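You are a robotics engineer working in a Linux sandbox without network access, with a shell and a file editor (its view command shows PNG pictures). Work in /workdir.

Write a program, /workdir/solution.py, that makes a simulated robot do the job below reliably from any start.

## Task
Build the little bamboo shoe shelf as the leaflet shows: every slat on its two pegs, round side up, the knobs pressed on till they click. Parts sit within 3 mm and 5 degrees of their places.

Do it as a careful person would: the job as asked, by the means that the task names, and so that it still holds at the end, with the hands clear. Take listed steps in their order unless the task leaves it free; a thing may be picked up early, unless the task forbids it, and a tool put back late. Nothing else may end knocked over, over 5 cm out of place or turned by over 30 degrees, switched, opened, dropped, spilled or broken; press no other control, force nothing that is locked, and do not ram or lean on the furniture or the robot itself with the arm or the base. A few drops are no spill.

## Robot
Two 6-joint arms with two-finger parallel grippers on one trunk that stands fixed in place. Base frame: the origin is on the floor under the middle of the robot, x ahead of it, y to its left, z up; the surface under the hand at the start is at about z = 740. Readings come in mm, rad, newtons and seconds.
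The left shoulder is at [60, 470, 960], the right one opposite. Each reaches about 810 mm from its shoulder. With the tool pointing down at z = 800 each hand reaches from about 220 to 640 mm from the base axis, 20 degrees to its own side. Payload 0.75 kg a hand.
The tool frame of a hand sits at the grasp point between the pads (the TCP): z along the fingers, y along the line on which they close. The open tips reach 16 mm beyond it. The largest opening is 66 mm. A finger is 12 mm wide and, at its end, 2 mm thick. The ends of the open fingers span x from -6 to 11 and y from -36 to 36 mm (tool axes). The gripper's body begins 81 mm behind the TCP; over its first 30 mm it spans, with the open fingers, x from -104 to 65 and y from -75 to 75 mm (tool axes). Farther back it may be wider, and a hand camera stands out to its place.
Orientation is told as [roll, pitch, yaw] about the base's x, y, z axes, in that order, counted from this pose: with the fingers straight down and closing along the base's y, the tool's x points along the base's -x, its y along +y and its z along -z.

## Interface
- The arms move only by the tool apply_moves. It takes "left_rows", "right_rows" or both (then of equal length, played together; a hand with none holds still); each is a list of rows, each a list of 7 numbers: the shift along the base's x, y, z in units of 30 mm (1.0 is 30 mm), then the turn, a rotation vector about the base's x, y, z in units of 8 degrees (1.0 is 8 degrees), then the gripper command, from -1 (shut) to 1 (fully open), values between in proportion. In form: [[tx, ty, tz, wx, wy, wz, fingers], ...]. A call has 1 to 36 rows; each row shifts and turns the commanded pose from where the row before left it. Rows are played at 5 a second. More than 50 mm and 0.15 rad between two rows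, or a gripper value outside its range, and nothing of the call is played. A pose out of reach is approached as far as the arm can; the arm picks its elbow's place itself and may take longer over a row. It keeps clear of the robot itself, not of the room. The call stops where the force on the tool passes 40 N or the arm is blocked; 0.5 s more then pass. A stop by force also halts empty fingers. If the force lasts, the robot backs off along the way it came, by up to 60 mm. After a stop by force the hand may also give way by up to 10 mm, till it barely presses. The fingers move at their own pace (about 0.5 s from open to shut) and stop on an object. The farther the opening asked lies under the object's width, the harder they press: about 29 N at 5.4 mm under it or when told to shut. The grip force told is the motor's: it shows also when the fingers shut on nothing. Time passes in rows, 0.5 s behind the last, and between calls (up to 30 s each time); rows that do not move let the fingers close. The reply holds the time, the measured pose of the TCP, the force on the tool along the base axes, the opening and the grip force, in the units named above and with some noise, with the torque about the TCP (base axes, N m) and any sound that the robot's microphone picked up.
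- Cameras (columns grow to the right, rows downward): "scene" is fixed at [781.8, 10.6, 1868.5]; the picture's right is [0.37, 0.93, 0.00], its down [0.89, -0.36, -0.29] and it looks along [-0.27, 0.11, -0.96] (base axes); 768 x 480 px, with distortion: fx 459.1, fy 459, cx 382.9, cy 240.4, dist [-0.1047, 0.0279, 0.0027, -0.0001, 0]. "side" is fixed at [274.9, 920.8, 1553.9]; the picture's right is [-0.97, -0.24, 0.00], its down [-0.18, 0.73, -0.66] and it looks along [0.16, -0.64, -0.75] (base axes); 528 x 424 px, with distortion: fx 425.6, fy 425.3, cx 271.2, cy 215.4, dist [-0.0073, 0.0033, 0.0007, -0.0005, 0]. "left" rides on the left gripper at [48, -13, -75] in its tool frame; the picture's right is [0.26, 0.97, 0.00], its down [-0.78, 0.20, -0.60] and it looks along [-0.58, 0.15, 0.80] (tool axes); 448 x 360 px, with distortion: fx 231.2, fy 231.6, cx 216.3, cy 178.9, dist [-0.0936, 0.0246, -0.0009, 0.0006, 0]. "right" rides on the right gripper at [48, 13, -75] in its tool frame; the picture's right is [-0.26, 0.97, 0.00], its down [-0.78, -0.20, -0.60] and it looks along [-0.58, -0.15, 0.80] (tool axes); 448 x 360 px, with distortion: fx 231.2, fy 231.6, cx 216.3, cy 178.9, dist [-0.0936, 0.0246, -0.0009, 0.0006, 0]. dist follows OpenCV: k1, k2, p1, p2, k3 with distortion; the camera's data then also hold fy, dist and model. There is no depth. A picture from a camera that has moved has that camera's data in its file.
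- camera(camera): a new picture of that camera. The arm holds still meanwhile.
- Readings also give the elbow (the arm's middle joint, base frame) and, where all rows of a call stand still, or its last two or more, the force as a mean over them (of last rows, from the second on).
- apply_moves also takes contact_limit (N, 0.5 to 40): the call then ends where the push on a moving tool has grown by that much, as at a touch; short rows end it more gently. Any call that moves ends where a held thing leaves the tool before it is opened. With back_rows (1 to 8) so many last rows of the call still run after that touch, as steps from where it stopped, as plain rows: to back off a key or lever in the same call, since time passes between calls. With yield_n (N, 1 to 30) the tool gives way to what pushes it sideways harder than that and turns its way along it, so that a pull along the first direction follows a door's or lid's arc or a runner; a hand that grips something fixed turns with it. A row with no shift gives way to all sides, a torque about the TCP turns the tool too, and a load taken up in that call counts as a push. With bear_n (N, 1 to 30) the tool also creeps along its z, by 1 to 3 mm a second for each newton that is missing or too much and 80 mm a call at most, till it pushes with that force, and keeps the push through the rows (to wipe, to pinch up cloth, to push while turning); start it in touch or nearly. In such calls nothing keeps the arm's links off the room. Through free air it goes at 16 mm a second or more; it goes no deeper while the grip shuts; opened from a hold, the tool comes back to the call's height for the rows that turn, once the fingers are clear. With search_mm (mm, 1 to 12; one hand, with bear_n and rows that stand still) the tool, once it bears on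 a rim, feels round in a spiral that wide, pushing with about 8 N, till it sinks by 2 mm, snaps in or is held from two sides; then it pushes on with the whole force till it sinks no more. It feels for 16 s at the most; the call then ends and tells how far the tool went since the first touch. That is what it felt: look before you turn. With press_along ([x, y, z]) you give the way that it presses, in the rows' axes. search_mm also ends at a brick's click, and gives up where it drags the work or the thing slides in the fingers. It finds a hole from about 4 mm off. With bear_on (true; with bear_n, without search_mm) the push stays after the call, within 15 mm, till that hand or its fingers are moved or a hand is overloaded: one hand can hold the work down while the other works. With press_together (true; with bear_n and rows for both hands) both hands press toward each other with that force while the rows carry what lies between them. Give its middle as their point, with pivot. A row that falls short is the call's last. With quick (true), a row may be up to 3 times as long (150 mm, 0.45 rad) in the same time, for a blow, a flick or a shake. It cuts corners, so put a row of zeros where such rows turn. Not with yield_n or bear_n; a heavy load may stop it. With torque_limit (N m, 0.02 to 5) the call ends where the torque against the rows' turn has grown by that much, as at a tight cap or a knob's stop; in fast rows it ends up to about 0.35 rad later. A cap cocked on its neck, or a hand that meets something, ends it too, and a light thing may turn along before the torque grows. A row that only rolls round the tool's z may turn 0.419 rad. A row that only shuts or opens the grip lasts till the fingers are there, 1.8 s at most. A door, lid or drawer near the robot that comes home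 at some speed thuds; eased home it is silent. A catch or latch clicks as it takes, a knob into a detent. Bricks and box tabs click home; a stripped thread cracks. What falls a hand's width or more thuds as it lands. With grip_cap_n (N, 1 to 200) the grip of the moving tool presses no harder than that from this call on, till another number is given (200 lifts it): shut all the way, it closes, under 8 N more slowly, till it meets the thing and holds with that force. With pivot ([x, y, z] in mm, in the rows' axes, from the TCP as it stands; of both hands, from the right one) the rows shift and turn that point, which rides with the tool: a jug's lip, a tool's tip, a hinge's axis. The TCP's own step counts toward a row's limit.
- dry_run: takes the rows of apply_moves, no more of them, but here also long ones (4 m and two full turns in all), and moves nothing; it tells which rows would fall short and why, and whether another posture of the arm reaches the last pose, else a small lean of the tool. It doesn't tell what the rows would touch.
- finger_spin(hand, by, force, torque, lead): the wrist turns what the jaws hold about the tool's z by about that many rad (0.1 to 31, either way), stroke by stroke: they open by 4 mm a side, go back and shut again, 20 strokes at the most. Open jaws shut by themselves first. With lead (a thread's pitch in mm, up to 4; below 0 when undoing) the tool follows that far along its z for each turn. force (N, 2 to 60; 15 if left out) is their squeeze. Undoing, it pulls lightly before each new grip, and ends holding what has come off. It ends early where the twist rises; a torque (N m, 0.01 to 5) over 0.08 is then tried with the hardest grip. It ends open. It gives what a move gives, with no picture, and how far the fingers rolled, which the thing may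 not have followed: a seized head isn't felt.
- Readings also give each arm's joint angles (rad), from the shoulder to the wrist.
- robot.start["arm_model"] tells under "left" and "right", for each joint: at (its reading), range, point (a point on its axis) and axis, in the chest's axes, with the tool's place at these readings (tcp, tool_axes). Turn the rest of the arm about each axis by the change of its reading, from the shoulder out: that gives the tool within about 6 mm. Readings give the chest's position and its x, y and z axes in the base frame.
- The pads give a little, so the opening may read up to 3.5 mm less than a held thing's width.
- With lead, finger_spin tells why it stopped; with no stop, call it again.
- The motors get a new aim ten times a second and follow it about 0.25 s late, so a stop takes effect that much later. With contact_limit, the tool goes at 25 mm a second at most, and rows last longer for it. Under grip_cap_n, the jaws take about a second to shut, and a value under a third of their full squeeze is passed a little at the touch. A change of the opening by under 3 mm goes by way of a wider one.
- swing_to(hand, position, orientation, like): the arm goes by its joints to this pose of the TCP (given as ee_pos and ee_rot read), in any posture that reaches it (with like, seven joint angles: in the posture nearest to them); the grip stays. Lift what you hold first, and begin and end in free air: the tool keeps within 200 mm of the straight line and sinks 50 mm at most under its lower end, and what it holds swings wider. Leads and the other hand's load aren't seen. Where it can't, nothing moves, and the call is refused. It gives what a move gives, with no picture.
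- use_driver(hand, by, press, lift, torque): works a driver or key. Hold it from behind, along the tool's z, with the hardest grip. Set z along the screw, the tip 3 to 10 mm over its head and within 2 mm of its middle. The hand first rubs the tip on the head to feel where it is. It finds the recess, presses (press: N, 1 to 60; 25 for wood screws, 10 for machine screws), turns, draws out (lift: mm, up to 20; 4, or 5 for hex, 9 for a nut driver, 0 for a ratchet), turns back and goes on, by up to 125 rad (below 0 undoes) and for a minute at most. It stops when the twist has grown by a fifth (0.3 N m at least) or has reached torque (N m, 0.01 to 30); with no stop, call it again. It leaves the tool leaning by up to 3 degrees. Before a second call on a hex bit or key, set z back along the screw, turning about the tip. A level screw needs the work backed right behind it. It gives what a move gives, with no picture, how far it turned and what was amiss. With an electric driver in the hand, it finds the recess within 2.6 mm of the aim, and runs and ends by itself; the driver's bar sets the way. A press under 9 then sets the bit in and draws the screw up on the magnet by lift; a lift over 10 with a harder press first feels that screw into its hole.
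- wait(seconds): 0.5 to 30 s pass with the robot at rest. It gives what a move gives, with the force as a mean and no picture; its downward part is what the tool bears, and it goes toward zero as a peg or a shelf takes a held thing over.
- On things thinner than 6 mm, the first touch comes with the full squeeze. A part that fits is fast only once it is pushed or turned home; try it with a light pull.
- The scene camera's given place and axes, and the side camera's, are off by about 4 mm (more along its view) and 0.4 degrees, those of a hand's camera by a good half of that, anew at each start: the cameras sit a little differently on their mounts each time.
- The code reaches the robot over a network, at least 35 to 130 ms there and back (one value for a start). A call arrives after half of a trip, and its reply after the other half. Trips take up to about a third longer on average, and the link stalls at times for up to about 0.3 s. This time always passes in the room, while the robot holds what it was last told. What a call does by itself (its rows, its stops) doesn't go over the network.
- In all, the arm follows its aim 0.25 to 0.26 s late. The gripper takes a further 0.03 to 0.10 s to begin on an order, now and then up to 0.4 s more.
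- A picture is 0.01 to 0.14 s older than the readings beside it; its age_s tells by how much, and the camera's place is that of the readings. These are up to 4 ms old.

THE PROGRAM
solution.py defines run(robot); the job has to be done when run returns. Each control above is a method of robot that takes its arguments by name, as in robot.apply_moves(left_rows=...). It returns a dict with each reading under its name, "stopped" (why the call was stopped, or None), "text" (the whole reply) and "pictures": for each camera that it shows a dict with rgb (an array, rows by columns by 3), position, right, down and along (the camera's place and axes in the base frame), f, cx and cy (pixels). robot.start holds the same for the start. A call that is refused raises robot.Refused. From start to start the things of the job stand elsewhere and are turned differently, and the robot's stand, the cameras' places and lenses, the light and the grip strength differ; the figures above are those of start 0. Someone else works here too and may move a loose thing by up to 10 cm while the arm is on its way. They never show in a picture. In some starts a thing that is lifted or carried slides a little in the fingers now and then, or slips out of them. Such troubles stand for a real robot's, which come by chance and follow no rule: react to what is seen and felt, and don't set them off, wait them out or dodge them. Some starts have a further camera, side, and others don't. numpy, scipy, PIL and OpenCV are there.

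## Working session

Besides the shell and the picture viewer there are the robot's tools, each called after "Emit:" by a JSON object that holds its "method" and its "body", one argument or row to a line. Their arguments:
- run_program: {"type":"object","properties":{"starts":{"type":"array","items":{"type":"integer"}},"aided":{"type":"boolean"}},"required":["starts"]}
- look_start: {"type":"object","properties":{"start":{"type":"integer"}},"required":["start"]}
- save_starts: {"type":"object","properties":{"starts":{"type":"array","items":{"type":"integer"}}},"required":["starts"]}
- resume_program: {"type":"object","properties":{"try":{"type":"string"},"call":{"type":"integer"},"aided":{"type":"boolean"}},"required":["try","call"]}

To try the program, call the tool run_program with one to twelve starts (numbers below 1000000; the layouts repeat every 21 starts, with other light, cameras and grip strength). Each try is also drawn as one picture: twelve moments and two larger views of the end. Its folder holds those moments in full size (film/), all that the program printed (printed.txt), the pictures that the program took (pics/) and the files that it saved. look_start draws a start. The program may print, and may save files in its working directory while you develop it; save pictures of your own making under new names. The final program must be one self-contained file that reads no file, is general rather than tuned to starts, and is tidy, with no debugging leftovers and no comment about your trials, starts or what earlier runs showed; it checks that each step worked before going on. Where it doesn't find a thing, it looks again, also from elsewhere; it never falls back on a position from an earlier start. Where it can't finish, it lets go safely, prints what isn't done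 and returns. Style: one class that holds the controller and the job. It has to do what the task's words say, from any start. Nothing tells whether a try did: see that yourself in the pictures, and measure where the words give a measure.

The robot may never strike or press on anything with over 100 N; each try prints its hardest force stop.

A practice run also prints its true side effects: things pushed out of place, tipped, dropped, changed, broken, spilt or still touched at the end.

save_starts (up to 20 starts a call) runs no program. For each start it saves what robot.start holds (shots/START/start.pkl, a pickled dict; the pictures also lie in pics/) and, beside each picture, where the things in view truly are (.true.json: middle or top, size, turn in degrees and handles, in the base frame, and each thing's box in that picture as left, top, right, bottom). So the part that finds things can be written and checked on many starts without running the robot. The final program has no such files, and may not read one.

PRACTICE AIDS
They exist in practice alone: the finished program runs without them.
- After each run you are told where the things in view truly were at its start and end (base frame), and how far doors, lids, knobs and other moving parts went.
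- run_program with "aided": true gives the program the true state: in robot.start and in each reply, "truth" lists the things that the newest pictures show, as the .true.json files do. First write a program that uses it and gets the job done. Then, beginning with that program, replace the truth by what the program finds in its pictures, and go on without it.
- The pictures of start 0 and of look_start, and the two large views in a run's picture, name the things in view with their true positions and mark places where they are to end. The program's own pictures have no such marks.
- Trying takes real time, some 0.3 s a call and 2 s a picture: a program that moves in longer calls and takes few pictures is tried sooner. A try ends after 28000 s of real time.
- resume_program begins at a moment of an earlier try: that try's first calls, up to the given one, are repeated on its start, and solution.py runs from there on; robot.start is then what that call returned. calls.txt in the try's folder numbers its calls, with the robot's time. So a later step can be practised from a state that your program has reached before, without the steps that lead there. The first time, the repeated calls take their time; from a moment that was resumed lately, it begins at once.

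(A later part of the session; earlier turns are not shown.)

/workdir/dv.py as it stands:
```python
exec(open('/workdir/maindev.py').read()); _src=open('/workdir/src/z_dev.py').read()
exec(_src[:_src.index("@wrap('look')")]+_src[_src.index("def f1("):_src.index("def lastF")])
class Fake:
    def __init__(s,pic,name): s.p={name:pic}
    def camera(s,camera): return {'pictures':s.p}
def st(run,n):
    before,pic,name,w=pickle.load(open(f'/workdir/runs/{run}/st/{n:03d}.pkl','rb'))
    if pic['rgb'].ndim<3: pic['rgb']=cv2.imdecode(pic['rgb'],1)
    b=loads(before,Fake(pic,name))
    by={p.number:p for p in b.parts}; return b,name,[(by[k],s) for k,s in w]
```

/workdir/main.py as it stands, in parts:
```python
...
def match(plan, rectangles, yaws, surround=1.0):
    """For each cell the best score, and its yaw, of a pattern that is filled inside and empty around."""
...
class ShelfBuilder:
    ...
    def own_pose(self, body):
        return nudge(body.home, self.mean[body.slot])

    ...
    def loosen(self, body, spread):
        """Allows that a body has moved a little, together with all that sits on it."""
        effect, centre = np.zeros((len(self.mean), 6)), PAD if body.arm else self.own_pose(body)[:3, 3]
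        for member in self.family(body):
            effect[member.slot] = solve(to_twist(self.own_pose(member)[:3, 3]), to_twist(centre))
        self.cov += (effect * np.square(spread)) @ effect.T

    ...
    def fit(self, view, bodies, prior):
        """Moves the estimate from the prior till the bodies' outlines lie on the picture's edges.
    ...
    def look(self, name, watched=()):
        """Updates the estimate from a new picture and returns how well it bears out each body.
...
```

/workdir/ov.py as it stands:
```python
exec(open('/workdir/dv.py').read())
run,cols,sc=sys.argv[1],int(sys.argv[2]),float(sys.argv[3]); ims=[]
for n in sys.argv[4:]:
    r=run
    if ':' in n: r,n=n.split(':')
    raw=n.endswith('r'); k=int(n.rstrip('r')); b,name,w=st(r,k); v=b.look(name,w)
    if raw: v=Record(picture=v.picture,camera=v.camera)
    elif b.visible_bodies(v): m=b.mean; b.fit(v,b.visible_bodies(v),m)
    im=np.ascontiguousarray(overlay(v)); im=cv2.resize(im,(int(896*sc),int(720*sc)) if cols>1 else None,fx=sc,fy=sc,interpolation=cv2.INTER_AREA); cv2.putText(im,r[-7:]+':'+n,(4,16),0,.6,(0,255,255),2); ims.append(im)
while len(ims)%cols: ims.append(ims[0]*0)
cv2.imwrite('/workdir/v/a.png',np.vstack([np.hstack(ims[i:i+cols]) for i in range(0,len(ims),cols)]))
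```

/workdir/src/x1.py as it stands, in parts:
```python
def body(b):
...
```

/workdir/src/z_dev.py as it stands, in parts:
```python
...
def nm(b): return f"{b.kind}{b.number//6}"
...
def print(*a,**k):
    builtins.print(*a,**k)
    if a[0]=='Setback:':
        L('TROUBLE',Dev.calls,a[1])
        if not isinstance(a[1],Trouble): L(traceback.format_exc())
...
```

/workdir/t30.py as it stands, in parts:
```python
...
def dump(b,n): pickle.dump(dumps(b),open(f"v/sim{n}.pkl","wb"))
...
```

```bash
cd /workdir && cat src/b_vision.py
```

```text
# ---------------------------------------------------------------- pictures

def camera_pose(picture):
    left, _, right = np.linalg.svd(np.c_[picture["right"], picture["down"], picture["along"]])
    pose = shift(*picture["position"])
    pose[:3, :3] = left @ right
    return pose


def project(picture, points):
    """Pixels of points given in the camera's frame; those behind it or far aside land off the picture."""
    depth = np.maximum(points[..., 2], 1.0)
    x, y = (np.clip(points[..., axis] / depth, -1.6, 1.6) for axis in (X, Y))
    k1, k2, p1, p2, k3 = picture.get("dist", np.zeros(5))
    r2 = x * x + y * y
    radial = 1 + k1 * r2 + k2 * r2 ** 2 + k3 * r2 ** 3
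    column = picture["f"] * (x * radial + 2 * p1 * x * y + p2 * (r2 + 2 * x * x)) + picture["cx"]
    row = picture.get("fy", picture["f"]) * (y * radial + p1 * (r2 + 2 * y * y) + 2 * p2 * x * y) + picture["cy"]
    return np.where(((points[..., 2] > 12) & (r2 < 2.2))[..., None], np.stack([column, row], -1), -1000.0)


def inside(picture, pixels, border=0):
    return ((pixels >= border) & (pixels <= np.array(picture["rgb"].shape[1::-1]) - 1 - border)).all(-1)


def sample(image, pixels):
    pixels = pixels.astype(np.float32)
    return cv2.remap(image, pixels[..., 0], pixels[..., 1], cv2.INTER_LINEAR, borderMode=cv2.BORDER_REPLICATE)


def balanced(picture, camera):
    """The picture scaled so that the table is middle grey, and the colours that the materials then have."""
    image = picture["rgb"].astype(np.float32)
    pixels = project(picture, apply(inv(camera), [*product(range(270, 690, 12), range(-500, 600, 12), [TABLE_Z])]))
    columns, rows = pixels[inside(picture, pixels)].astype(int).T
    colours = image[rows, columns]
    colours = colours[(np.ptp(colours, axis=1) < 0.25 * colours.max(1)) & (colours.max(1) > 65)]
    table = np.median(colours, axis=0) if len(colours) > 20 else np.percentile(image, 70, axis=(0, 1))
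    # Where the table is burnt out, the black fingers tell the exposure.
    exposure = np.where(table < 250, table / 128, max(2.0, np.percentile(image, 10) / 32))
    return image * (128 / table).astype(np.float32), np.minimum(COLOURS * exposure, 255) * 128 / table


def first_hits(eye, rays, owners, scene):
    """Distance and material of the first solid along each ray, apart from the ray's own solid."""
    depth, material = np.full(len(rays), 1e5), np.full(len(rays), TABLE)
    for number, (shape, pose) in enumerate(scene):
        origin, ways = apply(inv(pose), [eye])[0], rays @ pose[:3, :3]
        for index, solid in enumerate(shape.solids):
            centre = solid.centre - origin
            near = centre @ centre - (ways @ centre) ** 2 < solid.radius ** 2
            near = np.flatnonzero(near & (owners != 100 * number + index))
            if len(near):
                slope = ways[near] @ solid.planes[:, :3].T + 1e-12
                reach = -(solid.planes[:, :3] @ origin + solid.planes[:, 3]) / slope
                enter, leave = np.where(slope < 0, reach, 0).max(1), np.where(slope >= 0, reach, 1e5).min(1)
                hit = (enter < leave) & (enter < depth[near])
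                depth[near[hit]], material[near[hit]] = enter[hit], solid.material
    return depth.reshape(3, -1), material.reshape(3, -1)


def pick_out(edges, which):
    return Record(**{name: values[which] for name, values in vars(edges).items()})


def outline(view, camera, scene, spacing=3, only=None):
    """Points on the visible outlines of the scene's (shape, pose) pairs, some pixels apart."""
    picture, rows = view.picture, [np.zeros((0, 16))]
    for number, (shape, pose) in enumerate(scene):
        if only is None or number in only:
            relative = inv(camera) @ pose
            sight = shape.samples[:, :3] - inv(relative)[:3, 3]
            first, second = ((sight * shape.samples[:, k:k + 3]).sum(1) < 0 for k in (6, 9))
            rim = (first != second) & (shape.samples[:, 15] * picture["f"] > 4 * norm(sight, axis=1))
            found, outward = shape.samples[rim], unit(np.cross(shape.samples[rim, 3:6], sight[rim]))
            outward *= np.sign((outward * (found[:, 6:9] + found[:, 9:12])).sum(1))[:, None]
            rows.append(np.c_[found[:, :3], apply(relative, found[:, :3]), found[:, 3:6] @ relative[:3, :3].T,
                              outward @ relative[:3, :3].T, np.full(len(found), number), found[:, 12],
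                              np.where(first[rim], found[:, 13], found[:, 14]), np.abs(found[:, 3:6]).argmax(1)])
    rows = np.vstack(rows)
    rows = rows[inside(picture, project(picture, rows[:, 3:6]), 5)]
    cells = np.c_[project(picture, rows[:, 3:6]) // spacing, rows[:, 12:14]]
    rows = rows[np.unique(cells @ [1e9, 1e6, 1e3, 1], return_index=True)[1]]
    local, seen, tangent, outward = rows[:, :3], rows[:, 3:6], rows[:, 6:9], rows[:, 9:12]
    owner, solid, material, direction = rows[:, 12:].astype(int).T
    pixel, distance = project(picture, seen), norm(seen, axis=1)
    normal = unit(project(picture, seen + 0.05 * tangent) - pixel)[:, ::-1] * [1, -1]
    normal *= np.sign((normal * (project(picture, seen + 0.05 * outward) - pixel)).sum(1))[:, None]
    aside = outward * (2.5 * distance / picture["f"])[:, None]
    rays = unit(np.vstack([seen, seen + aside, seen - aside])) @ camera[:3, :3].T
    depth, behind = first_hits(camera[:3, 3], rays, np.tile(100 * owner + solid, 3), scene)
    weights = contrast(view.palette[material], view.palette[behind[1]])
    clear = (depth[0] > distance - 1.2) & (depth[1:].min(0) > distance * (1 - 7 / picture["f"]) - 6)
    # From close by, a knob's glossy side mirrors the table, which hides its lower rim.
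    clear &= weights.any(1) & ((material != KNOB) | (local[:, Z] > 0.1) | (distance > 120))
    # Against a rail, one side of a peg can't be told from its shading.
    group = np.unique(100 * owner + solid, return_inverse=True)[1]
    lopsided = np.hypot(*(np.bincount(group, clear * way) for way in normal.T)) > 0.6 * np.bincount(group, clear)
    clear &= ~lopsided[group] | (material != PEG) | (behind[1] != DARK)
    edges = Record(local=local, pixel=pixel, normal=normal, weights=weights, owner=owner, material=material,
                   behind=behind[1], direction=direction, scale=picture["f"] / distance)
    return pick_out(edges, clear)


def shaded(colours, seen):
    """The colours, dimmed to the brightness of those seen."""
    return colours * np.clip((seen * colours).sum(1) / np.square(colours).sum(1), 0.15, 1.2)[:, None]


def edge_offsets(view, edges, pixels, reach):
    """How far along its normal each edge really lies (pixels), and how clearly it shows (0 to 1)."""
    steps = np.arange(-4 - np.ceil(reach.max()), 5 + np.ceil(reach.max()))
    line = pixels[:, None] + steps[:, None] * edges.normal[:, None]
    tangent = edges.normal[:, None, ::-1] * [1, -1]
    colours = sum(sample(view.image, line + k * tangent) for k in (-1, 0, 1)) / 3
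    each, inner, outer = np.arange(len(line)), view.palette[edges.material], view.palette[edges.behind]
    # Where only the table is expected behind an edge, anything may be there: go by the colour that is seen.
    seen = colours[each, np.searchsorted(steps, reach + 1.5)]
    outer = np.where(((edges.behind == TABLE) & contrast(inner, seen).any(1))[:, None], seen, outer)
    in_shade = [shaded(colour, colours[:, np.searchsorted(steps, at)]) for colour, at in ((inner, -2), (outer, 2))]
    slope = -4 * gaussian_filter1d(colours, 1.0, axis=1, order=1, mode="nearest")
    drop = np.maximum(*((slope * contrast(*pair)[:, None]).sum(2) for pair in ((inner, outer), in_shade)))
    lines = edges.material == LINE
    drop[lines] = 8 * gaussian_filter1d(np.log(colours[lines].sum(2) + 20), 1.0, axis=1, order=2, mode="nearest")
    before, at, after, steps = drop[:, :-2], drop[:, 1:-1], drop[:, 2:], steps[1:-1]
    peak = (at >= before) & (at > after) & (at > 0.15) & (np.abs(steps) <= reach[:, None] + 0.5)
    score = peak * at * np.exp(-0.5 * (steps / reach[:, None]) ** 2)
    best = each, score.argmax(1)
    fraction = 0.5 * (before - after)[best] / np.minimum((before - 2 * at + after)[best], -1e-6)
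    return steps[best[1]] + np.clip(fraction, -1, 1), (score[best] > 0) * np.minimum(at[best] / 0.8, 1)


def edge_scores(view, edges, pixels, blur):
    """How well the edges agree with the blurred picture, for each of many guesses at their pixels."""
    if blur not in view.gradients:
        view.gradients[blur] = np.gradient(cv2.GaussianBlur(view.image, (0, 0), blur), axis=(1, 0))
    drop = -sum((sample(gradient, pixels) * (edges.weights * edges.normal[:, [axis]]).astype(np.float32)).sum(-1)
                for axis, gradient in enumerate(view.gradients[blur]))
    return (np.clip(2.5 * np.hypot(blur, 1.2) * drop, -0.3, 0.8) * inside(view.picture, pixels)).mean(-1)


def pixel_slopes(view, camera, points, normals):
    """How a twist of the points in the base frame moves their pixels along the normals."""
    seen = apply(inv(camera), points)
    pixels = project(view.picture, seen)
    slopes = np.stack([((project(view.picture, seen + 0.01 * axis) - pixels) * normals).sum(1) * 100
                       for axis in camera[:3, :3]], 1)
    return pixels, np.c_[slopes, np.cross(points, slopes)]


# ---------------------------------------------------------------- the table seen from above

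CELL = 2.5
MAP_X, MAP_Y = np.mgrid[180:860:CELL, -780:780:CELL]
# Colour from above, height of the top, footprint (x, y, half x, half y) and the yaws to try.
PATTERNS = {
    "frame": ((135, 80, 50), 28, [(way * RAIL_X, 0, 13, 162) for way in (-1, 1)]
              + [(0, way * HOLE_Y, 94, 14) for way in (-1, 1)], np.arange(-40, 41, 2) * DEG),
    "holder": ((165, 122, 80), 25, [(0, 0, 34, 111)], np.arange(-90, 90, 4) * DEG),
    "rail": ((135, 80, 50), 14, [(0, 0, 13, 162)], np.arange(-90, 90, 2) * DEG),
    "slat": ((200, 145, 84), 6, [(0, 0, 85, 11.7)], np.arange(-90, 90, 3) * DEG),
    "post": ((150, 95, 50), 14, [(0, 0, 55, 11.8)], np.arange(-90, 90, 4) * DEG),
    "knob": ((68, 44, 36), 15, [(0, 0, 10.5, 10.5)], [0.0]),
}


def map_pixels(view, camera, height):
    return project(view.picture, apply(inv(camera), np.dstack([MAP_X, MAP_Y, 0 * MAP_X + TABLE_Z + height])))


def likeness(image, colour):
    """How much each pixel looks like this colour, allowing for shade and gloss (0 to 1)."""
    error = image - colour
    spread = np.outer(colour, colour) / 36 + 18 ** 2 + 64 * np.eye(3)
    return np.exp(-(((error @ inv(spread)) * error).sum(-1) / 9) ** 2).astype(np.float32)


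def on_map(array, points):
    cells = np.round((points[..., :2] - [MAP_X[0, 0], MAP_Y[0, 0]]) / CELL).astype(int)
    cells = np.clip(cells, 0, np.array(array.shape) - 1)
    return array[cells[..., 0], cells[..., 1]]


def footprint(rectangles, yaw, grow):
    """Mask of rectangles (x, y, half x, half y), grown and turned, with the origin in its middle."""
    cells = int(max(np.hypot(abs(x) + half_x, abs(y) + half_y) for x, y, half_x, half_y in rectangles) / CELL) + 8
    u, v = np.mgrid[-cells:cells + 1, -cells:cells + 1] * CELL
    u, v = u * np.cos(yaw) + v * np.sin(yaw), v * np.cos(yaw) - u * np.sin(yaw)
    return np.any([(abs(u - x) <= half_x + grow) & (abs(v - y) <= half_y + grow)
                   for x, y, half_x, half_y in rectangles], axis=0)


def match(plan, rectangles, yaws, surround=1.0):
    """For each cell the best score, and its yaw, of a pattern that is filled inside and empty around."""
    best, best_yaw = np.full(plan.shape, -1.0), np.zeros(plan.shape)
    for yaw in yaws:
        core = footprint(rectangles, yaw, -2)
        ring = footprint(rectangles, yaw, 10) & ~footprint(rectangles, yaw, 4)
        kernel = (core / core.sum() - surround * ring / ring.sum()).astype(np.float32)
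        score = cv2.filter2D(plan, -1, kernel, borderType=cv2.BORDER_CONSTANT)
        best_yaw[score > best], best = yaw, np.maximum(best, score)
    return best, best_yaw


def peaks(score, yaws, count, floor, apart=14):
    """Poses on the table at the highest peaks of a score."""
    score, poses = score.copy(), []
    while len(poses) < count and score.max() > floor:
        cell = np.unravel_index(score.argmax(), score.shape)
        poses.append(flat(MAP_X[cell], MAP_Y[cell], yaws[cell]))
        score[np.hypot(MAP_X - MAP_X[cell], MAP_Y - MAP_Y[cell]) < apart] = -1
    return poses


def covered(view, camera, scene):
    """Mask of the picture's pixels that the scene's (shape, pose) pairs take up."""
    mask = np.zeros(view.image.shape[:2], np.float32)
    for shape, pose in scene:
        for solid in shape.solids:
            pixels = project(view.picture, apply(inv(camera) @ pose, solid.corners))
            if pixels.min() > -1000:
                cv2.fillConvexPoly(mask, cv2.convexHull(pixels.round().astype(np.int32)), 1)
    return mask


def leaflet_boxes(view, camera):
    """Boxes (pose, half size) for the white leaflets, which lean away from the robot."""
    pixels = map_pixels(view, camera, 16)
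    image = sample(view.image, pixels)
    paper = (image.min(2) > 150) & (np.ptp(image, axis=2) < 0.26 * image.max(2)) & inside(view.picture, pixels)
    paper = cv2.morphologyEx((paper & (MAP_X > 560)).astype(np.uint8), cv2.MORPH_OPEN, np.ones((3, 3), np.uint8))
    boxes = []
    for contour in cv2.findContours(paper, cv2.RETR_EXTERNAL, cv2.CHAIN_APPROX_SIMPLE)[0]:
        hull = cv2.approxPolyDP(cv2.convexHull(contour), 3, True)[:, 0]
        corners = np.c_[MAP_X[hull[:, 1], 0], MAP_Y[0, hull[:, 0]]]
        sides = [(a, b) for a, b in zip(corners, np.roll(corners, 1, 0))
                 if abs(b[1] - a[1]) > max(90, 1.5 * abs(b[0] - a[0])) and a[0] + b[0] < 2 * corners[:, 0].mean()]
        if sides and cv2.contourArea(hull) > 1200:
            a, b = max(sides, key=lambda side: norm(side[1] - side[0]))
            foot = flat(*(a + b) / 2, np.arctan((a[0] - b[0]) / (b[1] - a[1])), TABLE_Z + 16)
            boxes.append((foot @ turn(Y, 30 * DEG) @ shift(12, 0, 140), np.array([16, norm(b - a) / 2 + 8, 160])))
    return boxes
```

```bash
cd /workdir && cat > t109.py <<'E'
exec(open('/workdir/dv.py').read())
run=sys.argv[1]
for n in map(int,sys.argv[2:]):
    b,name,w=st(run,n); v=b.look(name,w); body,spread=w[0]
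    mean=b.mean; b.cov=b.cov.copy(); b.loosen(body,spread); P=b.own_pose(body); out=[]
    ax={'slat':X,'rail':Y,'post':Z}[body.kind]
    for s in range(-36,37,6):
        b.mean=mean.copy(); b.mean[body.slot][:3]+=s*P[:3,ax]
        t=time.time(); r=b.fit(v,[body],b.mean)[1].get(body.number)
        d=(inv(P)@b.own_pose(body))[:3,3]
        out.append(f'{s}>{d[ax]:.0f}:{r.score:.2f}' if r else f'{s}:-')
    print(n,'%.2f'%v.support[body.number].score if body.number in v.support else None,' '.join(out),'%.2fs'%(time.time()-t))
E
export OMP_NUM_THREADS=1; python3 t109.py 026_start93 44 45 46 47 50 53; sed -n '/^PICK c3[5-8].*rail/,/^TROUBLE 433/p' runs/026_start100/dev.txt | cut -c1-200 | head -70;  sed -n '/^PICK c1[89].*rail/,/^PICK c2[2-9]/p' runs/026_start107/dev.txt | cut -c1-200 | head -50
```

```text
44 0.55 -36>-41:0.47 -30>-25:0.49 -24>-20:0.52 -18>-15:0.50 -12>-15:0.49 -6>-1:0.53 0>-0:0.56 6>6:0.48 12>18:0.80 18>18:0.81 24>18:0.82 30>25:0.49 36>37:0.56 0.07s
45 0.46 -36>-34:0.44 -30>-27:0.45 -24>-22:0.45 -18>-17:0.45 -12>-4:0.47 -6>-1:0.43 0>0:0.46 6>6:0.40 12>19:0.68 18>19:0.70 24>19:0.69 30>26:0.41 36>34:0.47 0.09s
46 0.52 -36>-42:0.49 -30>-29:0.45 -24>-26:0.44 -18>-16:0.45 -12>-14:0.48 -6>-1:0.49 0>-0:0.52 6>0:0.52 12>18:0.80 18>19:0.79 24>19:0.78 30>30:0.46 36>32:0.53 0.07s
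47 0.54 -36>-41:0.50 -30>-28:0.48 -24>-25:0.48 -18>-16:0.46 -12>-7:0.48 -6>0:0.53 0>0:0.54 6>10:0.45 12>19:0.79 18>19:0.77 24>19:0.76 30>27:0.48 36>35:0.51 0.06s
50 0.55 -36>-35:0.47 -30>-26:0.47 -24>-20:0.49 -18>-13:0.49 -12>-7:0.51 -6>0:0.55 0>0:0.54 6>0:0.54 12>17:0.51 18>19:0.77 24>19:0.76 30>32:0.50 36>34:0.51 0.07s
53 0.51 -36>-34:0.45 -30>-28:0.47 -24>-23:0.48 -18>-19:0.45 -12>-8:0.48 -6>-1:0.47 0>-0:0.51 6>6:0.44 12>19:0.66 18>18:0.78 24>19:0.77 30>29:0.48 36>37:0.51 0.08s
PICK c350 rail30 at [619 127 740] left cost 7.9 tcp [-0 -26 22] tilt 18 skew 0 rough 1 aside 0.0 t981
   travel left c350-352 q[-0.46 0.92 0.97 -0.21 0.96 1.32] left [7.5 -3.8 10.4][0.9 -1.8 0.2]
  look#110 c353 left agree 0.88 n7 rail30:0.76/0.48/240 1.2s
   sight moved [-3.3 -7.1 0.1][0.0 0.0 0.4]
    to c354 [9.7 -18.7 -14.0][0.8 -1.8 0.3] left [-1.3 -0.6 3.2][-0.1 -0.0 -0.3] F[-19 10 3]
  look#111 c355 left agree 0.76 n6 rail30:0.60/0.26/255 0.6s
   sight moved [-0.2 0.2 0.0][0.0 0.0 0.1]
    ease c355-356 [-1.1 -1.6 -0.3]>[0.4 0.5 -0.1][-0.0 0.3 0.4]
    to c357 [5.5 -7.4 -24.4][-0.0 0.3 0.4] left [1.2 -1.6 1.1][-0.4 -0.4 -0.0] F[-20 12 2]
    to c358 [1.2 -1.6 1.1][-0.4 -0.4 -0.0] left [-1.8 1.3 0.1][0.5 0.4 -0.2] F[0 -0 2]
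    to c359 [-1.8 1.3 0.1][0.5 0.4 -0.2] left [2.8 -0.8 1.5][-0.4 -0.8 0.5] F[-3 1 -5]
   opening 0 c360 -> 27.4 28.4
    to c361 [0.0 0.0 57.5][0.0 0.0 0.0] left [-0.2 0.6 8.3][-0.1 -0.4 -0.4] F[-3 2 -8]
  look#112 c362 left agree 1.00 n6 rail30:0.57/0.33/224 0.5s
   load moved [2.6 0.5 -1.3][5.7 2.5 -2.1] open 27.4
PUT c362 rail30 frame[68 0 146] cost 0.0
   travel left c362-363 q[-0.52 0.52 1.15 -0.27 1.23 1.28] left [-3.5 -0.1 -9.7][0.4 0.8 -0.1]
  look#113 c364 left agree 0.87 n10 frame23:0.78/0.57/83 rail30:0.47/0.23/207 1.2s
   load moved [0.5 -0.2 -0.7][-0.8 0.1 0.4] open 27.4
    to c365 [-3.3 -0.5 -25.1][0.5 1.9 0.2] left [1.5 0.4 1.7][0.2 -0.1 0.1] F[4 -2 4]
  look#114 c366 left agree 0.88 n9 frame23:0.79/0.52/75 rail30:0.51/0.28/218 1.1s
   load moved [0.2 -0.1 -0.3][-0.3 0.0 0.2] open 27.5
    ease c366-367 [1.5 0.1 -6.5]>[-0.5 0.6 0.5][-0.2 0.4 0.0]
  look#115 c368 left agree 0.87 n9 frame23:0.77/0.46/56 rail30:0.70/0.43/227 1.2s
   load moved [4.0 -0.4 -3.4][-1.1 -2.3 0.6] open 27.5
    ease c368-371 [-0.1 -4.8 -1.7]>[-0.1 -1.5 0.6][0.9 0.2 1.4][0.3 0.8 -1.7][-0.2 0.2 0.1]
  look#116 c372 left agree 0.88 n9 frame23:0.76/0.41/59 rail30:0.73/0.45/229 1.0s
   load moved [0.1 0.0 0.0][-0.2 0.3 -0.0] open 27.3
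    to c373 [0.4 0.7 -10.7][-0.5 0.4 0.0] left [-1.2 -0.3 -0.0][-0.0 0.1 0.2] F[5 -3 5]
    to c374 [-1.2 -0.3 -15.8][-0.0 0.1 0.2] left [1.1 -0.3 -1.6][0.2 0.2 0.1] F[4 -1 6]
    to c375 [1.1 -0.3 -17.4][0.2 0.2 0.1] left [1.4 0.0 -1.3][0.2 0.0 0.0] F[3 -2 5]
   SEAT off [-3.9 1.3 -3.3 -3.7 1.3 -3.3] F[8 -4 4]
  look#117 c377 left agree 0.93 n12 frame23:0.93/0.70/42 rail30:0.78/0.57/190 0.7s
   load moved [0.4 -0.2 -0.9][-0.9 18.6 0.9] open 27.2
    to c378 [0.0 0.0 98.2][0.0 0.0 0.0] left [-0.8 2.1 -3.4][0.5 0.1 0.2] F[-3 3 -7]
  look#118 c379 left agree 0.83 n10 frame23:0.85/0.71/55 rail30:0.61/0.42/187 knob44:0.39/0.22/23 0.7s
   load moved [0.1 -0.0 -0.2][-0.0 0.5 0.0] open 27.2
    ease c379-382 [3.1 4.1 -61.0]>[-0.4 -2.3 -0.2][0.8 -0.0 0.8][-0.3 -0.3 -0.2][0.0 0.2 -0.1]
  look#119 c383 left agree 0.89 n13 frame23:0.84/0.69/56 rail30:0.58/0.38/193 knob44:0.17/0.14/24 0.6s
   load moved [0.1 0.0 0.0][0.0 0.2 -0.1] open 27.2
    to c384 [-0.3 -0.4 -8.9][-0.1 0.2 -0.1] left [1.7 0.2 -1.3][0.1 -0.1 0.0] F[4 -1 5]
    to c385 [1.7 0.2 -17.1][0.1 -0.1 0.0] left [-1.1 1.5 -0.7][0.0 -0.1 0.1] F[3 -1 6]
    to c386 [-1.1 1.5 -16.4][0.0 -0.1 0.1] left [-0.3 1.5 -5.7][0.6 1.0 0.5] F[11 -4 14]
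   SEAT off [-0.8 -1.7 6.3 1.5 -1.9 3.8] F[2 -0 8]
  look#120 c388 left agree 0.85 n11 frame23:0.85/0.59/72 rail30:0.22/0.12/188 knob44:0.29/0.25/21 1.3s
   load moved [-0.0 -0.0 -0.0][-0.0 -0.0 -0.0] open 27.2
TROUBLE 388 the held rail can't be made out
    to c389 [0.0 0.0 57.5][0.0 0.0 0.0] left [0.5 0.6 2.4][-0.2 -0.8 -0.1] F[-1 0 -8]
   travel left c389-391 q[1.35 -0.30 1.75 0.00 1.69 0.00] left [1.2 -2.1 -18.0][-0.7 -1.7 1.0]
  look#121 c392 scene agree 0.93 n22 rail30:0.04/0.03/95 0.3s
SURVEY 392 [('rail30', '[119 740 1083 171 38]')]
PUT c392 rail30 frame[68 0 146] cost 0.0
   travel left c392-394 q[-0.42 0.52 1.26 -0.64 1.16 1.51] left [2.4 0.1 17.0][-0.3 -1.9 0.7]
  look#122 c395 left agree 0.84 n13 frame23:0.84/0.68/51 rail30:0.13/0.08/188 knob44:0.14/0.13/22 0.6s
   load moved [-0.0 -0.0 -0.0][-0.0 -0.0 -0.0] open 27.2
TROUBLE 395 the held rail can't be made out
    to c396 [0.0 0.0 57.5][0.0 0.0 0.0] left [-1.8 2.8 1.8][-0.1 -0.4 -0.0] F[-2 0 -7]
   travel left c396-398 q[1.35 -0.30 1.75 0.00 1.69 0.00] left [-3.1 6.4 -13.4][-0.7 -1.6 0.8]
  look#123 c399 scene agree 0.93 n22 rail30:0.03/0.02/90 0.3s
SURVEY 399 [('rail30', '[124 731 1079 171 38]')]
PUT c399 rail30 table[349 460 35] cost 5.5
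   travel left c399-400 q[-0.33 0.48 1.89 0.38 1.36 -2.61] left [6.9 -2.4 4.7][-1.0 -1.9 0.1]
  look#124 c401 left agree 1.00 n3 rail30:0.74/0.53/127 0.5s
   load moved [-0.4 1.4 1.0][-0.2 14.4 -0.6] open 27.2
    to c402 [10.1 -4.8 -51.0][10.5 6.7 -1.2] left [-2.1 0.7 -4.0][0.8 0.7 0.2] F[-10 6 13]
    to c403 [-2.1 0.7 -12.0][0.8 0.7 0.2] left [-5.9 1.5 -10.1][0.7 1.3 0.5] F[-17 10 28]
   SEAT off [9.2 -0.5 6.4 6.3 -2.4 12.9] F[-6 5 14]
   opening 38 c405 -> 37.2 0.0
    to c406 [25.1 -34.9 34.4][0.0 0.0 0.0] left [3.6 0.1 3.5][-0.3 -1.5 0.1] F[-10 6 3]
  look#125 c407 left agree 0.58 n3 rail30:0.58/0.44/175 0.8s
PICK c198 rail29 at [559 39 740] left cost 13.3 tcp [-0 -63 22] tilt 24 skew 0 rough 0 aside 0.0 t555
   travel left c198-199 q[-0.48 1.00 0.83 -0.38 1.21 1.27] left [4.2 -0.7 16.0][-0.7 -1.8 -0.2]
  look#62 c200 left agree 0.84 n7 rail29:0.87/0.62/251 0.5s
   sight moved [-0.0 -0.0 0.0][0.0 0.0 0.0]
    to c201 [5.8 -10.9 -6.3][-0.8 -1.7 -0.5] left [-0.2 0.2 0.9][0.1 0.1 -0.1] F[-5 4 2]
  look#63 c202 left agree 0.82 n7 rail29:0.78/0.53/245 0.6s
   sight moved [-0.1 0.0 0.0][-0.0 -0.0 0.0]
    to c203 [-0.9 -11.9 -26.8][0.2 0.1 -0.2] left [-0.6 0.3 1.4][-0.0 0.3 -0.2] F[-1 1 2]
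   opening 0 c204 -> 27.2 23.8
    to c205 [0.0 0.0 57.5][0.0 0.0 0.0] left [0.9 -0.8 4.7][-0.8 -0.8 0.3] F[-0 1 -7]
  look#64 c206 left agree 0.84 n7 rail29:0.79/0.58/242 0.5s
   load moved [0.8 -0.7 -1.7][0.5 0.2 -0.0] open 27.2
TROUBLE 206 the rail sits badly in the fingers
    to c207 [0.0 0.0 57.5][0.0 0.0 0.0] left [-1.4 1.4 -1.6][0.1 -0.1 0.2] F[12 -7 -5]
   travel left c207-209 q[1.35 -0.30 1.75 0.00 1.69 0.00] left [-4.0 16.1 -8.6][-1.0 -1.5 0.9]
  look#65 c210 scene agree 0.94 n22  0.1s
SURVEY 210 [('rail29', '[136 769 1070 166 21]')]
TROUBLE 210 the rail sits badly in the fingers
  look#66 c211 scene agree 0.94 n22  0.1s
SURVEY 211 []
TROUBLE 211 the rail sits badly in the fingers
  look#67 c212 scene agree 0.94 n22  0.1s
SURVEY 212 []
TROUBLE 212 the rail sits badly in the fingers
    to c213 [0.0 0.0 57.5][0.0 0.0 0.0] left [-0.3 -5.1 5.6][1.4 -0.4 -0.1] F[-1 -7 -10]
   travel left c213-215 q[-0.51 1.03 0.68 -0.35 1.30 1.19] left [2.8 -0.5 4.3][0.2 -0.8 0.9]
  !! 216 {'stopped': "stopped in row 22 (left hand): the force on the tool changed by as much as was asked; the commanded pose now lies on the row's line, as far along as the tool got", 'stopped in ro
   opening 40 c217 -> 40.1 0.0
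    to c218 [1.6 22.5 50.2][0.0 0.0 0.0] left [-0.5 -0.6 5.0][-0.2 -0.6 0.1] F[17 -9 -4]
   travel left c218-220 q[1.35 -0.30 1.75 0.00 1.69 0.00] left [-5.2 7.6 -13.2][-1.0 -1.2 0.7]
  look#68 c221 scene agree 0.94 n21  0.1s
SURVEY 221 [('rail29', '[556 40 740 -3 0]')]
PICK c221 rail29 at [556 40 740] left cost 26.3 tcp [-0 -78 22] tilt 24 skew 0 rough 0 aside 0.0 t650
```

```bash
cd /workdir && export OMP_NUM_THREADS=1; python3 t109.py 026_start100 110 111 112 113 114 115; python3 ov.py 026_start100 3 0.62 110 111 112 115 117 120; sed -n '/look#125 c407/,/^PICK c4[4-9]/p' runs/026_start100/dev.txt | cut -c1-200 | head -40
```

```text
110 0.48 -36>-50:0.44 -30>-15:0.27 -24>-18:0.28 -18>-19:0.26 -12>-0:0.44 -6>0:0.50 0>0:0.49 6>0:0.49 12>28:0.33 18>29:0.34 24>29:0.32 30>29:0.33 36>29:0.33 0.07s
111 0.26 -36>-41:0.41 -30>-41:0.41 -24>-20:0.28 -18>-9:0.31 -12>-9:0.30 -6>9:0.43 0>9:0.44 6>9:0.44 12>9:0.44 18>10:0.31 24>37:0.33 30>37:0.34 36>38:0.33 0.07s
112 0.33 -36>-29:0.31 -30>-25:0.25 -24>-13:0.27 -18>-10:0.29 -12>-10:0.30 -6>-5:0.28 0>6:0.42 6>6:0.42 12>6:0.43 18>20:0.34 24>30:0.37 30>40:0.45 36>40:0.46 0.08s
113 0.23 -36>-31:0.25 -30>-25:0.22 -24>-20:0.28 -18>-11:0.17 -12>-9:0.27 -6>0:0.28 0>5:0.36 6>5:0.31 12>7:0.33 18>20:0.27 24>30:0.34 30>38:0.36 36>40:0.38 0.09s
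114 0.28 -36>-32:0.21 -30>-25:0.20 -24>-20:0.23 -18>-10:0.24 -12>-8:0.23 -6>-0:0.27 0>6:0.30 6>5:0.37 12>7:0.34 18>21:0.30 24>29:0.38 30>40:0.46 36>42:0.45 0.09s
115 0.43 -36>-42:0.30 -30>-31:0.26 -24>-26:0.28 -18>-17:0.26 -12>-12:0.32 -6>0:0.45 0>0:0.43 6>2:0.34 12>13:0.27 18>21:0.29 24>35:0.40 30>36:0.40 36>38:0.41 0.07s
  look#125 c407 left agree 0.58 n3 rail30:0.58/0.44/175 0.8s
   sight moved [-1.5 -6.6 -0.2][-0.1 -0.1 -1.5]
PICK c407 rail29 at [285 142 740] left cost 0.5 tcp [0 22 20] tilt -12 skew 0 rough 0 aside 0.0 t1226
   travel left c407-408 q[-0.88 0.27 2.15 -0.22 0.56 -2.26] left [-1.9 -3.2 1.6][0.1 -0.6 -0.7]
  look#126 c409 left agree 0.87 n5 rail29:0.96/0.67/266 slat33:0.29/0.18/14 0.7s
   sight moved [-0.0 0.0 -0.0][-0.0 -0.0 0.0]
    to c410 [-0.8 -7.5 -20.2][0.3 -0.6 -0.8] left [0.5 -0.6 -0.9][0.1 0.3 -0.2] F[-5 7 4]
  look#127 c411 left agree 0.91 n4 rail29:0.88/0.57/278 0.6s
   sight moved [-0.0 -0.0 -0.0][-0.0 -0.0 -0.0]
    to c412 [1.1 -6.8 -30.3][0.0 0.3 -0.2] left [0.0 -1.6 1.0][-0.2 0.3 0.1] F[-6 7 4]
   opening 0 c413 -> 27.6 29.6
    to c414 [0.0 0.0 57.5][0.0 0.0 0.0] left [-0.4 2.7 -1.8][0.3 -0.3 0.1] F[-1 3 -8]
  look#128 c415 left agree 0.86 n5 rail29:0.91/0.60/288 0.6s
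   load moved [1.0 -0.4 -0.1][0.7 0.2 0.3] open 27.6
PUT c415 rail29 frame[68 0 146] cost 0.3
   travel left c415-416 q[-0.56 0.67 0.87 -0.16 1.50 -1.99] left [-2.2 0.4 12.0][-0.2 -0.9 0.3]
  look#129 c417 left agree 0.69 n11 frame23:0.89/0.69/87 holder24:0.17/0.16/42 rail29:0.60/0.42/267 rail30:0.04/0.02/46 1.5s
   load moved [0.0 0.0 0.0][0.0 -0.1 0.0] open 27.6
    to c418 [-2.3 0.1 -4.2][-0.2 -0.7 0.4] left [-0.3 2.1 -0.9][0.2 -0.1 -0.2] F[18 -10 -0]
  look#130 c419 left agree 0.73 n11 frame23:0.92/0.69/90 holder24:0.26/0.24/43 rail29:0.63/0.42/263 rail30:0.04/0.05/49 1.2s
   load moved [0.0 0.1 0.1][-0.1 -0.0 0.0] open 27.6
    ease c419-422 [-0.2 2.3 -9.0]>[-0.7 -0.8 0.5][1.7 0.3 -1.4][0.3 -0.2 0.3][-0.2 0.4 -0.1]
  look#131 c423 left agree 0.70 n11 frame23:0.92/0.69/89 holder24:0.18/0.17/45 rail29:0.62/0.41/264 rail30:0.04/0.02/45 1.5s
   load moved [-0.0 0.0 0.0][-0.1 -0.0 0.0] open 27.6
    to c424 [0.6 -0.1 -8.7][-0.2 0.3 -0.1] left [0.2 -1.1 -3.3][0.2 -0.1 0.2] F[4 -2 4]
    to c425 [0.2 -1.1 -19.0][0.2 -0.1 0.2] left [0.9 0.3 1.1][-0.1 -0.2 -0.1] F[2 -1 4]
    to c426 [0.9 0.3 -14.6][-0.1 -0.2 -0.1] left [-0.5 1.5 -1.9][0.2 0.4 0.2] F[8 -4 11]
   SEAT off [-0.2 -1.5 1.6 0.8 -1.6 0.4] F[9 -3 7]
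  look#132 c428 left agree 0.75 n12 frame23:0.87/0.68/105 holder24:0.28/0.27/46 rail29:0.68/0.45/263 rail30:0.06/0.03/36 1.7s
   load moved [-0.1 0.1 0.3][-0.1 -0.0 -0.1] open 27.6
   opening 38 c429 -> 37.3 0.1
    to c430 [0.8 11.5 53.8][0.0 0.0 0.0] left [-4.1 -0.5 -6.5][0.0 0.0 -0.3] F[-3 1 -6]
  look#133 c431 left agree 0.78 n14 holder24:0.34/0.26/82 rail29:0.88/0.67/233 rail30:0.00/0.00/73 0.9s
   sight moved [-1.4 -0.7 -0.0][-0.1 -0.0 0.1] seat [-0.3 -0.5 -0.1][-0.1 -0.0 0.0]
PICK c431 rail30 at [356 452 740] left cost 1.6 tcp [0 4 20] tilt 0 skew 0 rough 0 aside 0.0 t1312
   travel left c431-432 q[-0.09 0.17 2.28 0.03 0.70 0.99] left [11.7 1.0 -9.1][-0.3 -4.3 1.1]
  look#134 c433 left agree 0.69 n9 rail30:0.25/0.10/267 1.4s
   sight moved [-0.0 -0.0 -0.0][-0.0 -0.0 0.0]
TROUBLE 433 a rail isn't where it was
   opening 38 c434 -> 37.3 0.0
```

View /workdir/v/a.png

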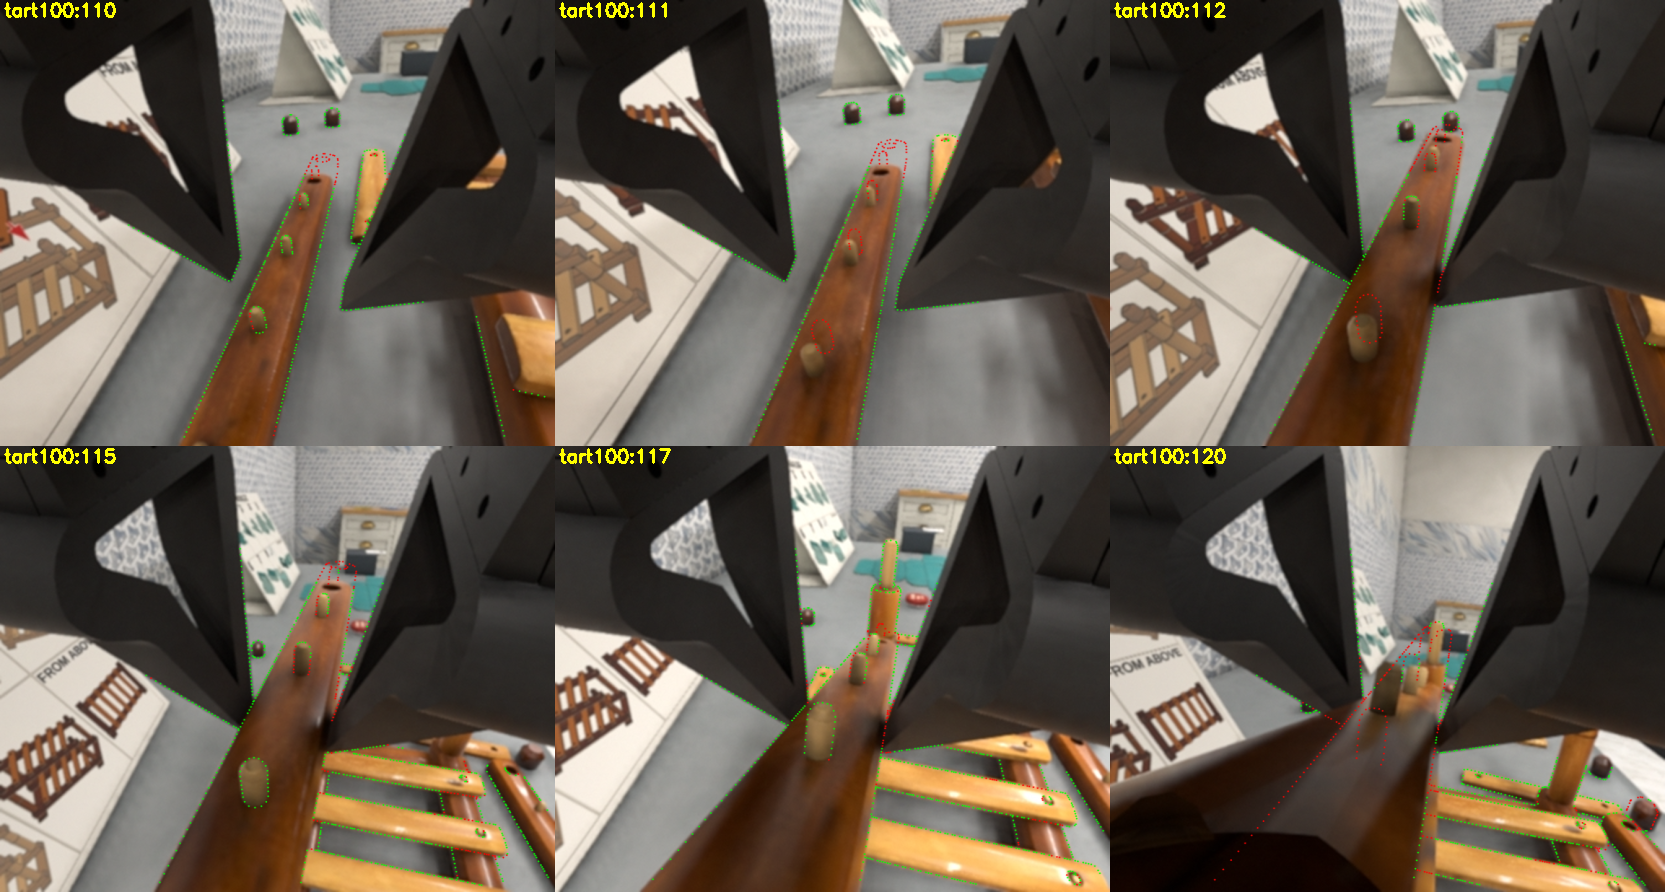

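```bash
cd /workdir && cat > t110.py <<'E'
exec(open('/workdir/dv.py').read())
import glob,re
k=int(sys.argv[1]); runs=sorted(glob.glob('runs/02[46]_start*'),reverse=True)[k::2]; res=[]
for r in runs:
    run=r[5:]
    if not os.path.isdir(r+'/st'): continue
    for l in open(r+'/dev.txt'):
        m=re.match(r'\s+look#(\d+) c\d+ (left|right)',l)
        if not m: continue
        sc=[(a,float(s)) for a,s in re.findall(r'((?:slat|rail)\d+):[\d.]+/([\d.]+)/',l) if float(s)<0.68]
        if not sc: continue
        n=int(m[1])
        try: b,name,w=st(run,n)
        except Exception as e: continue
        if not w or nm(w[0][0]) not in dict(sc) or w[0][0].seat: continue
        v=b.look(name,w); body,spread=w[0]
        if body.number not in v.support: continue
        mean=b.mean; b.cov=b.cov.copy(); b.loosen(body,spread); P=b.own_pose(body); out=[]
        ax={'slat':X,'rail':Y}[body.kind]
        for s in (np.arange(-8,9)*12.5 if not body.arm else np.arange(-4,5)*12.5):
            b.mean=mean.copy(); b.mean[body.slot][:3]+=s*P[:3,ax]
            q=b.fit(v,[body],b.mean)[1].get(body.number)
            if q: out.append((s,(inv(P)@b.own_pose(body))[ax,3],q.score,q.share,q.points))
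        s0=v.support[body.number]; res.append((run,n,body.kind,bool(body.arm),s0.score,s0.share,s0.points,np.array(out)))
    pickle.dump(res,open(f'sweep{k}.pkl','wb')); print(run,len(res),flush=True)
E
export OMP_NUM_THREADS=1; (timeout 560 python3 t110.py 0 > s0.log 2>&1 &  timeout 560 python3 t110.py 1 > s1.log 2>&1; wait); tail -n 3 s0.log s1.log
```

```text
==> s0.log <==
026_start101 284
024_start87 313
024_start78 345

==> s1.log <==
024_start75 280
024_start73 337
024_start71 362
```

```bash
cd /workdir && cat > t111.py <<'E'
import pickle,numpy as np
R=pickle.load(open('sweep0.pkl','rb'))+pickle.load(open('sweep1.pkl','rb'))
from collections import Counter
print(Counter((r[2],r[3]) for r in R))
rows=[]
for run,n,kind,held,s,sh,pts,o in R:
    o=o[abs(o[:,1])>5]
    if not len(o): continue
    b=o[o[:,2].argmax()]
    if run=='026_start93' and 47<n<140: continue
    rows.append((b[2]-s,run,n,kind,held,s,sh,pts,b))
for d,run,n,kind,held,s,sh,pts,b in sorted(rows,key=lambda r:-r[0])[:50]: print(f'{d:.2f} {run} {n} {kind} held={held} now {s:.2f}/{sh:.2f}/{pts} best {b[0]:.0f}>{b[1]:.0f} {b[2]:.2f}/{b[3]:.2f}/{b[4]:.0f}')
E
python3 t111.py
```

```text
Counter({('slat', True): 349, ('rail', True): 225, ('rail', False): 86, ('slat', False): 47})
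0.56 024_start73 182 slat held=False now 0.08/0.19/119 best 12>9 0.63/0.59/51
0.46 024_start73 219 slat held=False now 0.03/0.06/83 best 12>13 0.49/0.62/120
0.46 024_start73 198 slat held=False now 0.04/0.08/143 best 12>10 0.50/0.57/108
0.42 026_start100 111 rail held=False now 0.26/0.60/255 best 62>59 0.68/0.90/225
0.41 024_start73 234 slat held=False now 0.10/0.10/105 best 12>10 0.51/0.59/113
0.40 026_start93 150 slat held=True now 0.53/0.86/229 best 25>19 0.93/1.00/231
0.39 026_start93 152 slat held=True now 0.52/0.87/229 best 25>19 0.91/0.99/230
0.39 026_start93 148 slat held=True now 0.50/0.87/230 best 25>19 0.89/0.99/230
0.39 026_start93 149 slat held=True now 0.52/0.87/229 best 25>19 0.92/0.99/232
0.39 026_start93 147 slat held=True now 0.51/0.87/229 best 25>19 0.90/0.99/231
0.39 024_start73 174 slat held=False now 0.00/0.00/117 best 88>97 0.39/0.51/55
0.39 026_start93 153 slat held=True now 0.53/0.87/227 best 12>19 0.92/0.99/231
0.39 026_start93 141 slat held=True now 0.52/0.86/233 best 12>19 0.90/0.99/231
0.39 024_start73 188 slat held=False now 0.17/0.23/103 best 12>15 0.55/0.55/55
0.38 026_start93 144 slat held=True now 0.52/0.86/233 best 12>19 0.90/0.99/229
0.37 026_start100 113 rail held=True now 0.23/0.47/207 best 50>55 0.60/0.80/203
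0.37 026_start93 146 slat held=True now 0.52/0.87/232 best 25>19 0.89/0.98/232
0.36 026_start100 114 rail held=True now 0.28/0.51/218 best 50>54 0.65/0.87/217
0.36 026_start93 151 slat held=True now 0.54/0.88/229 best 12>19 0.90/1.00/227
0.36 026_start93 142 slat held=True now 0.52/0.87/233 best 12>19 0.88/0.98/229
0.35 026_start93 154 slat held=True now 0.52/0.87/227 best 12>19 0.87/0.98/231
0.34 026_start93 143 slat held=True now 0.52/0.87/233 best 12>19 0.87/0.97/229
0.34 026_start93 145 slat held=True now 0.52/0.87/232 best 25>19 0.86/0.98/232
0.34 024_start73 200 slat held=False now 0.25/0.33/100 best 12>9 0.59/0.57/58
0.33 024_start73 212 slat held=False now 0.26/0.38/86 best 12>15 0.59/0.57/63
0.33 026_start93 140 slat held=True now 0.55/0.87/230 best 12>19 0.88/0.99/227
0.32 024_start73 176 slat held=False now 0.34/0.49/142 best 12>12 0.66/0.68/117
0.31 026_start100 112 rail held=True now 0.33/0.57/224 best 50>55 0.64/0.88/224
0.27 024_start73 230 slat held=False now 0.17/0.33/156 best 12>11 0.44/0.47/131
0.27 024_start73 217 slat held=False now 0.15/0.28/119 best 12>15 0.41/0.47/80
0.26 026_start100 110 rail held=False now 0.48/0.76/240 best 62>50 0.75/0.95/219
0.26 026_start93 44 slat held=True now 0.55/0.83/225 best 25>18 0.81/0.98/243
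0.26 024_start73 180 slat held=False now 0.20/0.30/71 best 12>12 0.46/0.48/73
0.26 026_start93 46 slat held=True now 0.52/0.83/223 best 12>19 0.78/0.97/242
0.26 026_start100 134 rail held=False now 0.10/0.25/267 best 62>72 0.36/0.60/270
0.24 026_start93 47 slat held=True now 0.54/0.82/224 best 12>19 0.78/0.96/242
0.23 026_start93 45 slat held=True now 0.46/0.79/224 best 12>19 0.69/0.91/244
0.22 026_start101 41 slat held=False now 0.23/0.31/160 best 50>52 0.46/0.60/75
0.21 026_start100 115 rail held=True now 0.43/0.70/227 best 50>50 0.65/0.82/207
0.21 026_start101 43 slat held=False now 0.22/0.30/158 best 62>63 0.43/0.62/99
0.20 026_start100 116 rail held=True now 0.45/0.73/229 best 50>50 0.65/0.86/213
0.19 024_start73 179 slat held=False now 0.59/0.79/121 best 12>13 0.78/0.87/112
0.16 024_start73 206 slat held=False now 0.51/0.58/120 best 88>87 0.67/0.88/81
0.15 026_start100 118 rail held=True now 0.42/0.61/187 best 50>50 0.58/0.72/180
0.13 024_start79 51 slat held=False now 0.00/0.01/186 best 50>58 0.13/0.10/157
0.13 024_start73 170 slat held=False now 0.38/0.52/178 best 12>14 0.50/0.62/138
0.12 024_start78 114 rail held=True now 0.49/0.70/250 best -50>-50 0.61/0.87/249
0.12 024_start73 223 slat held=False now 0.29/0.32/71 best -62>-60 0.41/0.45/76
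0.11 024_start73 178 slat held=False now 0.35/0.54/136 best 12>12 0.46/0.55/137
0.11 026_start100 120 rail held=True now 0.12/0.22/188 best 12>11 0.23/0.28/199
```

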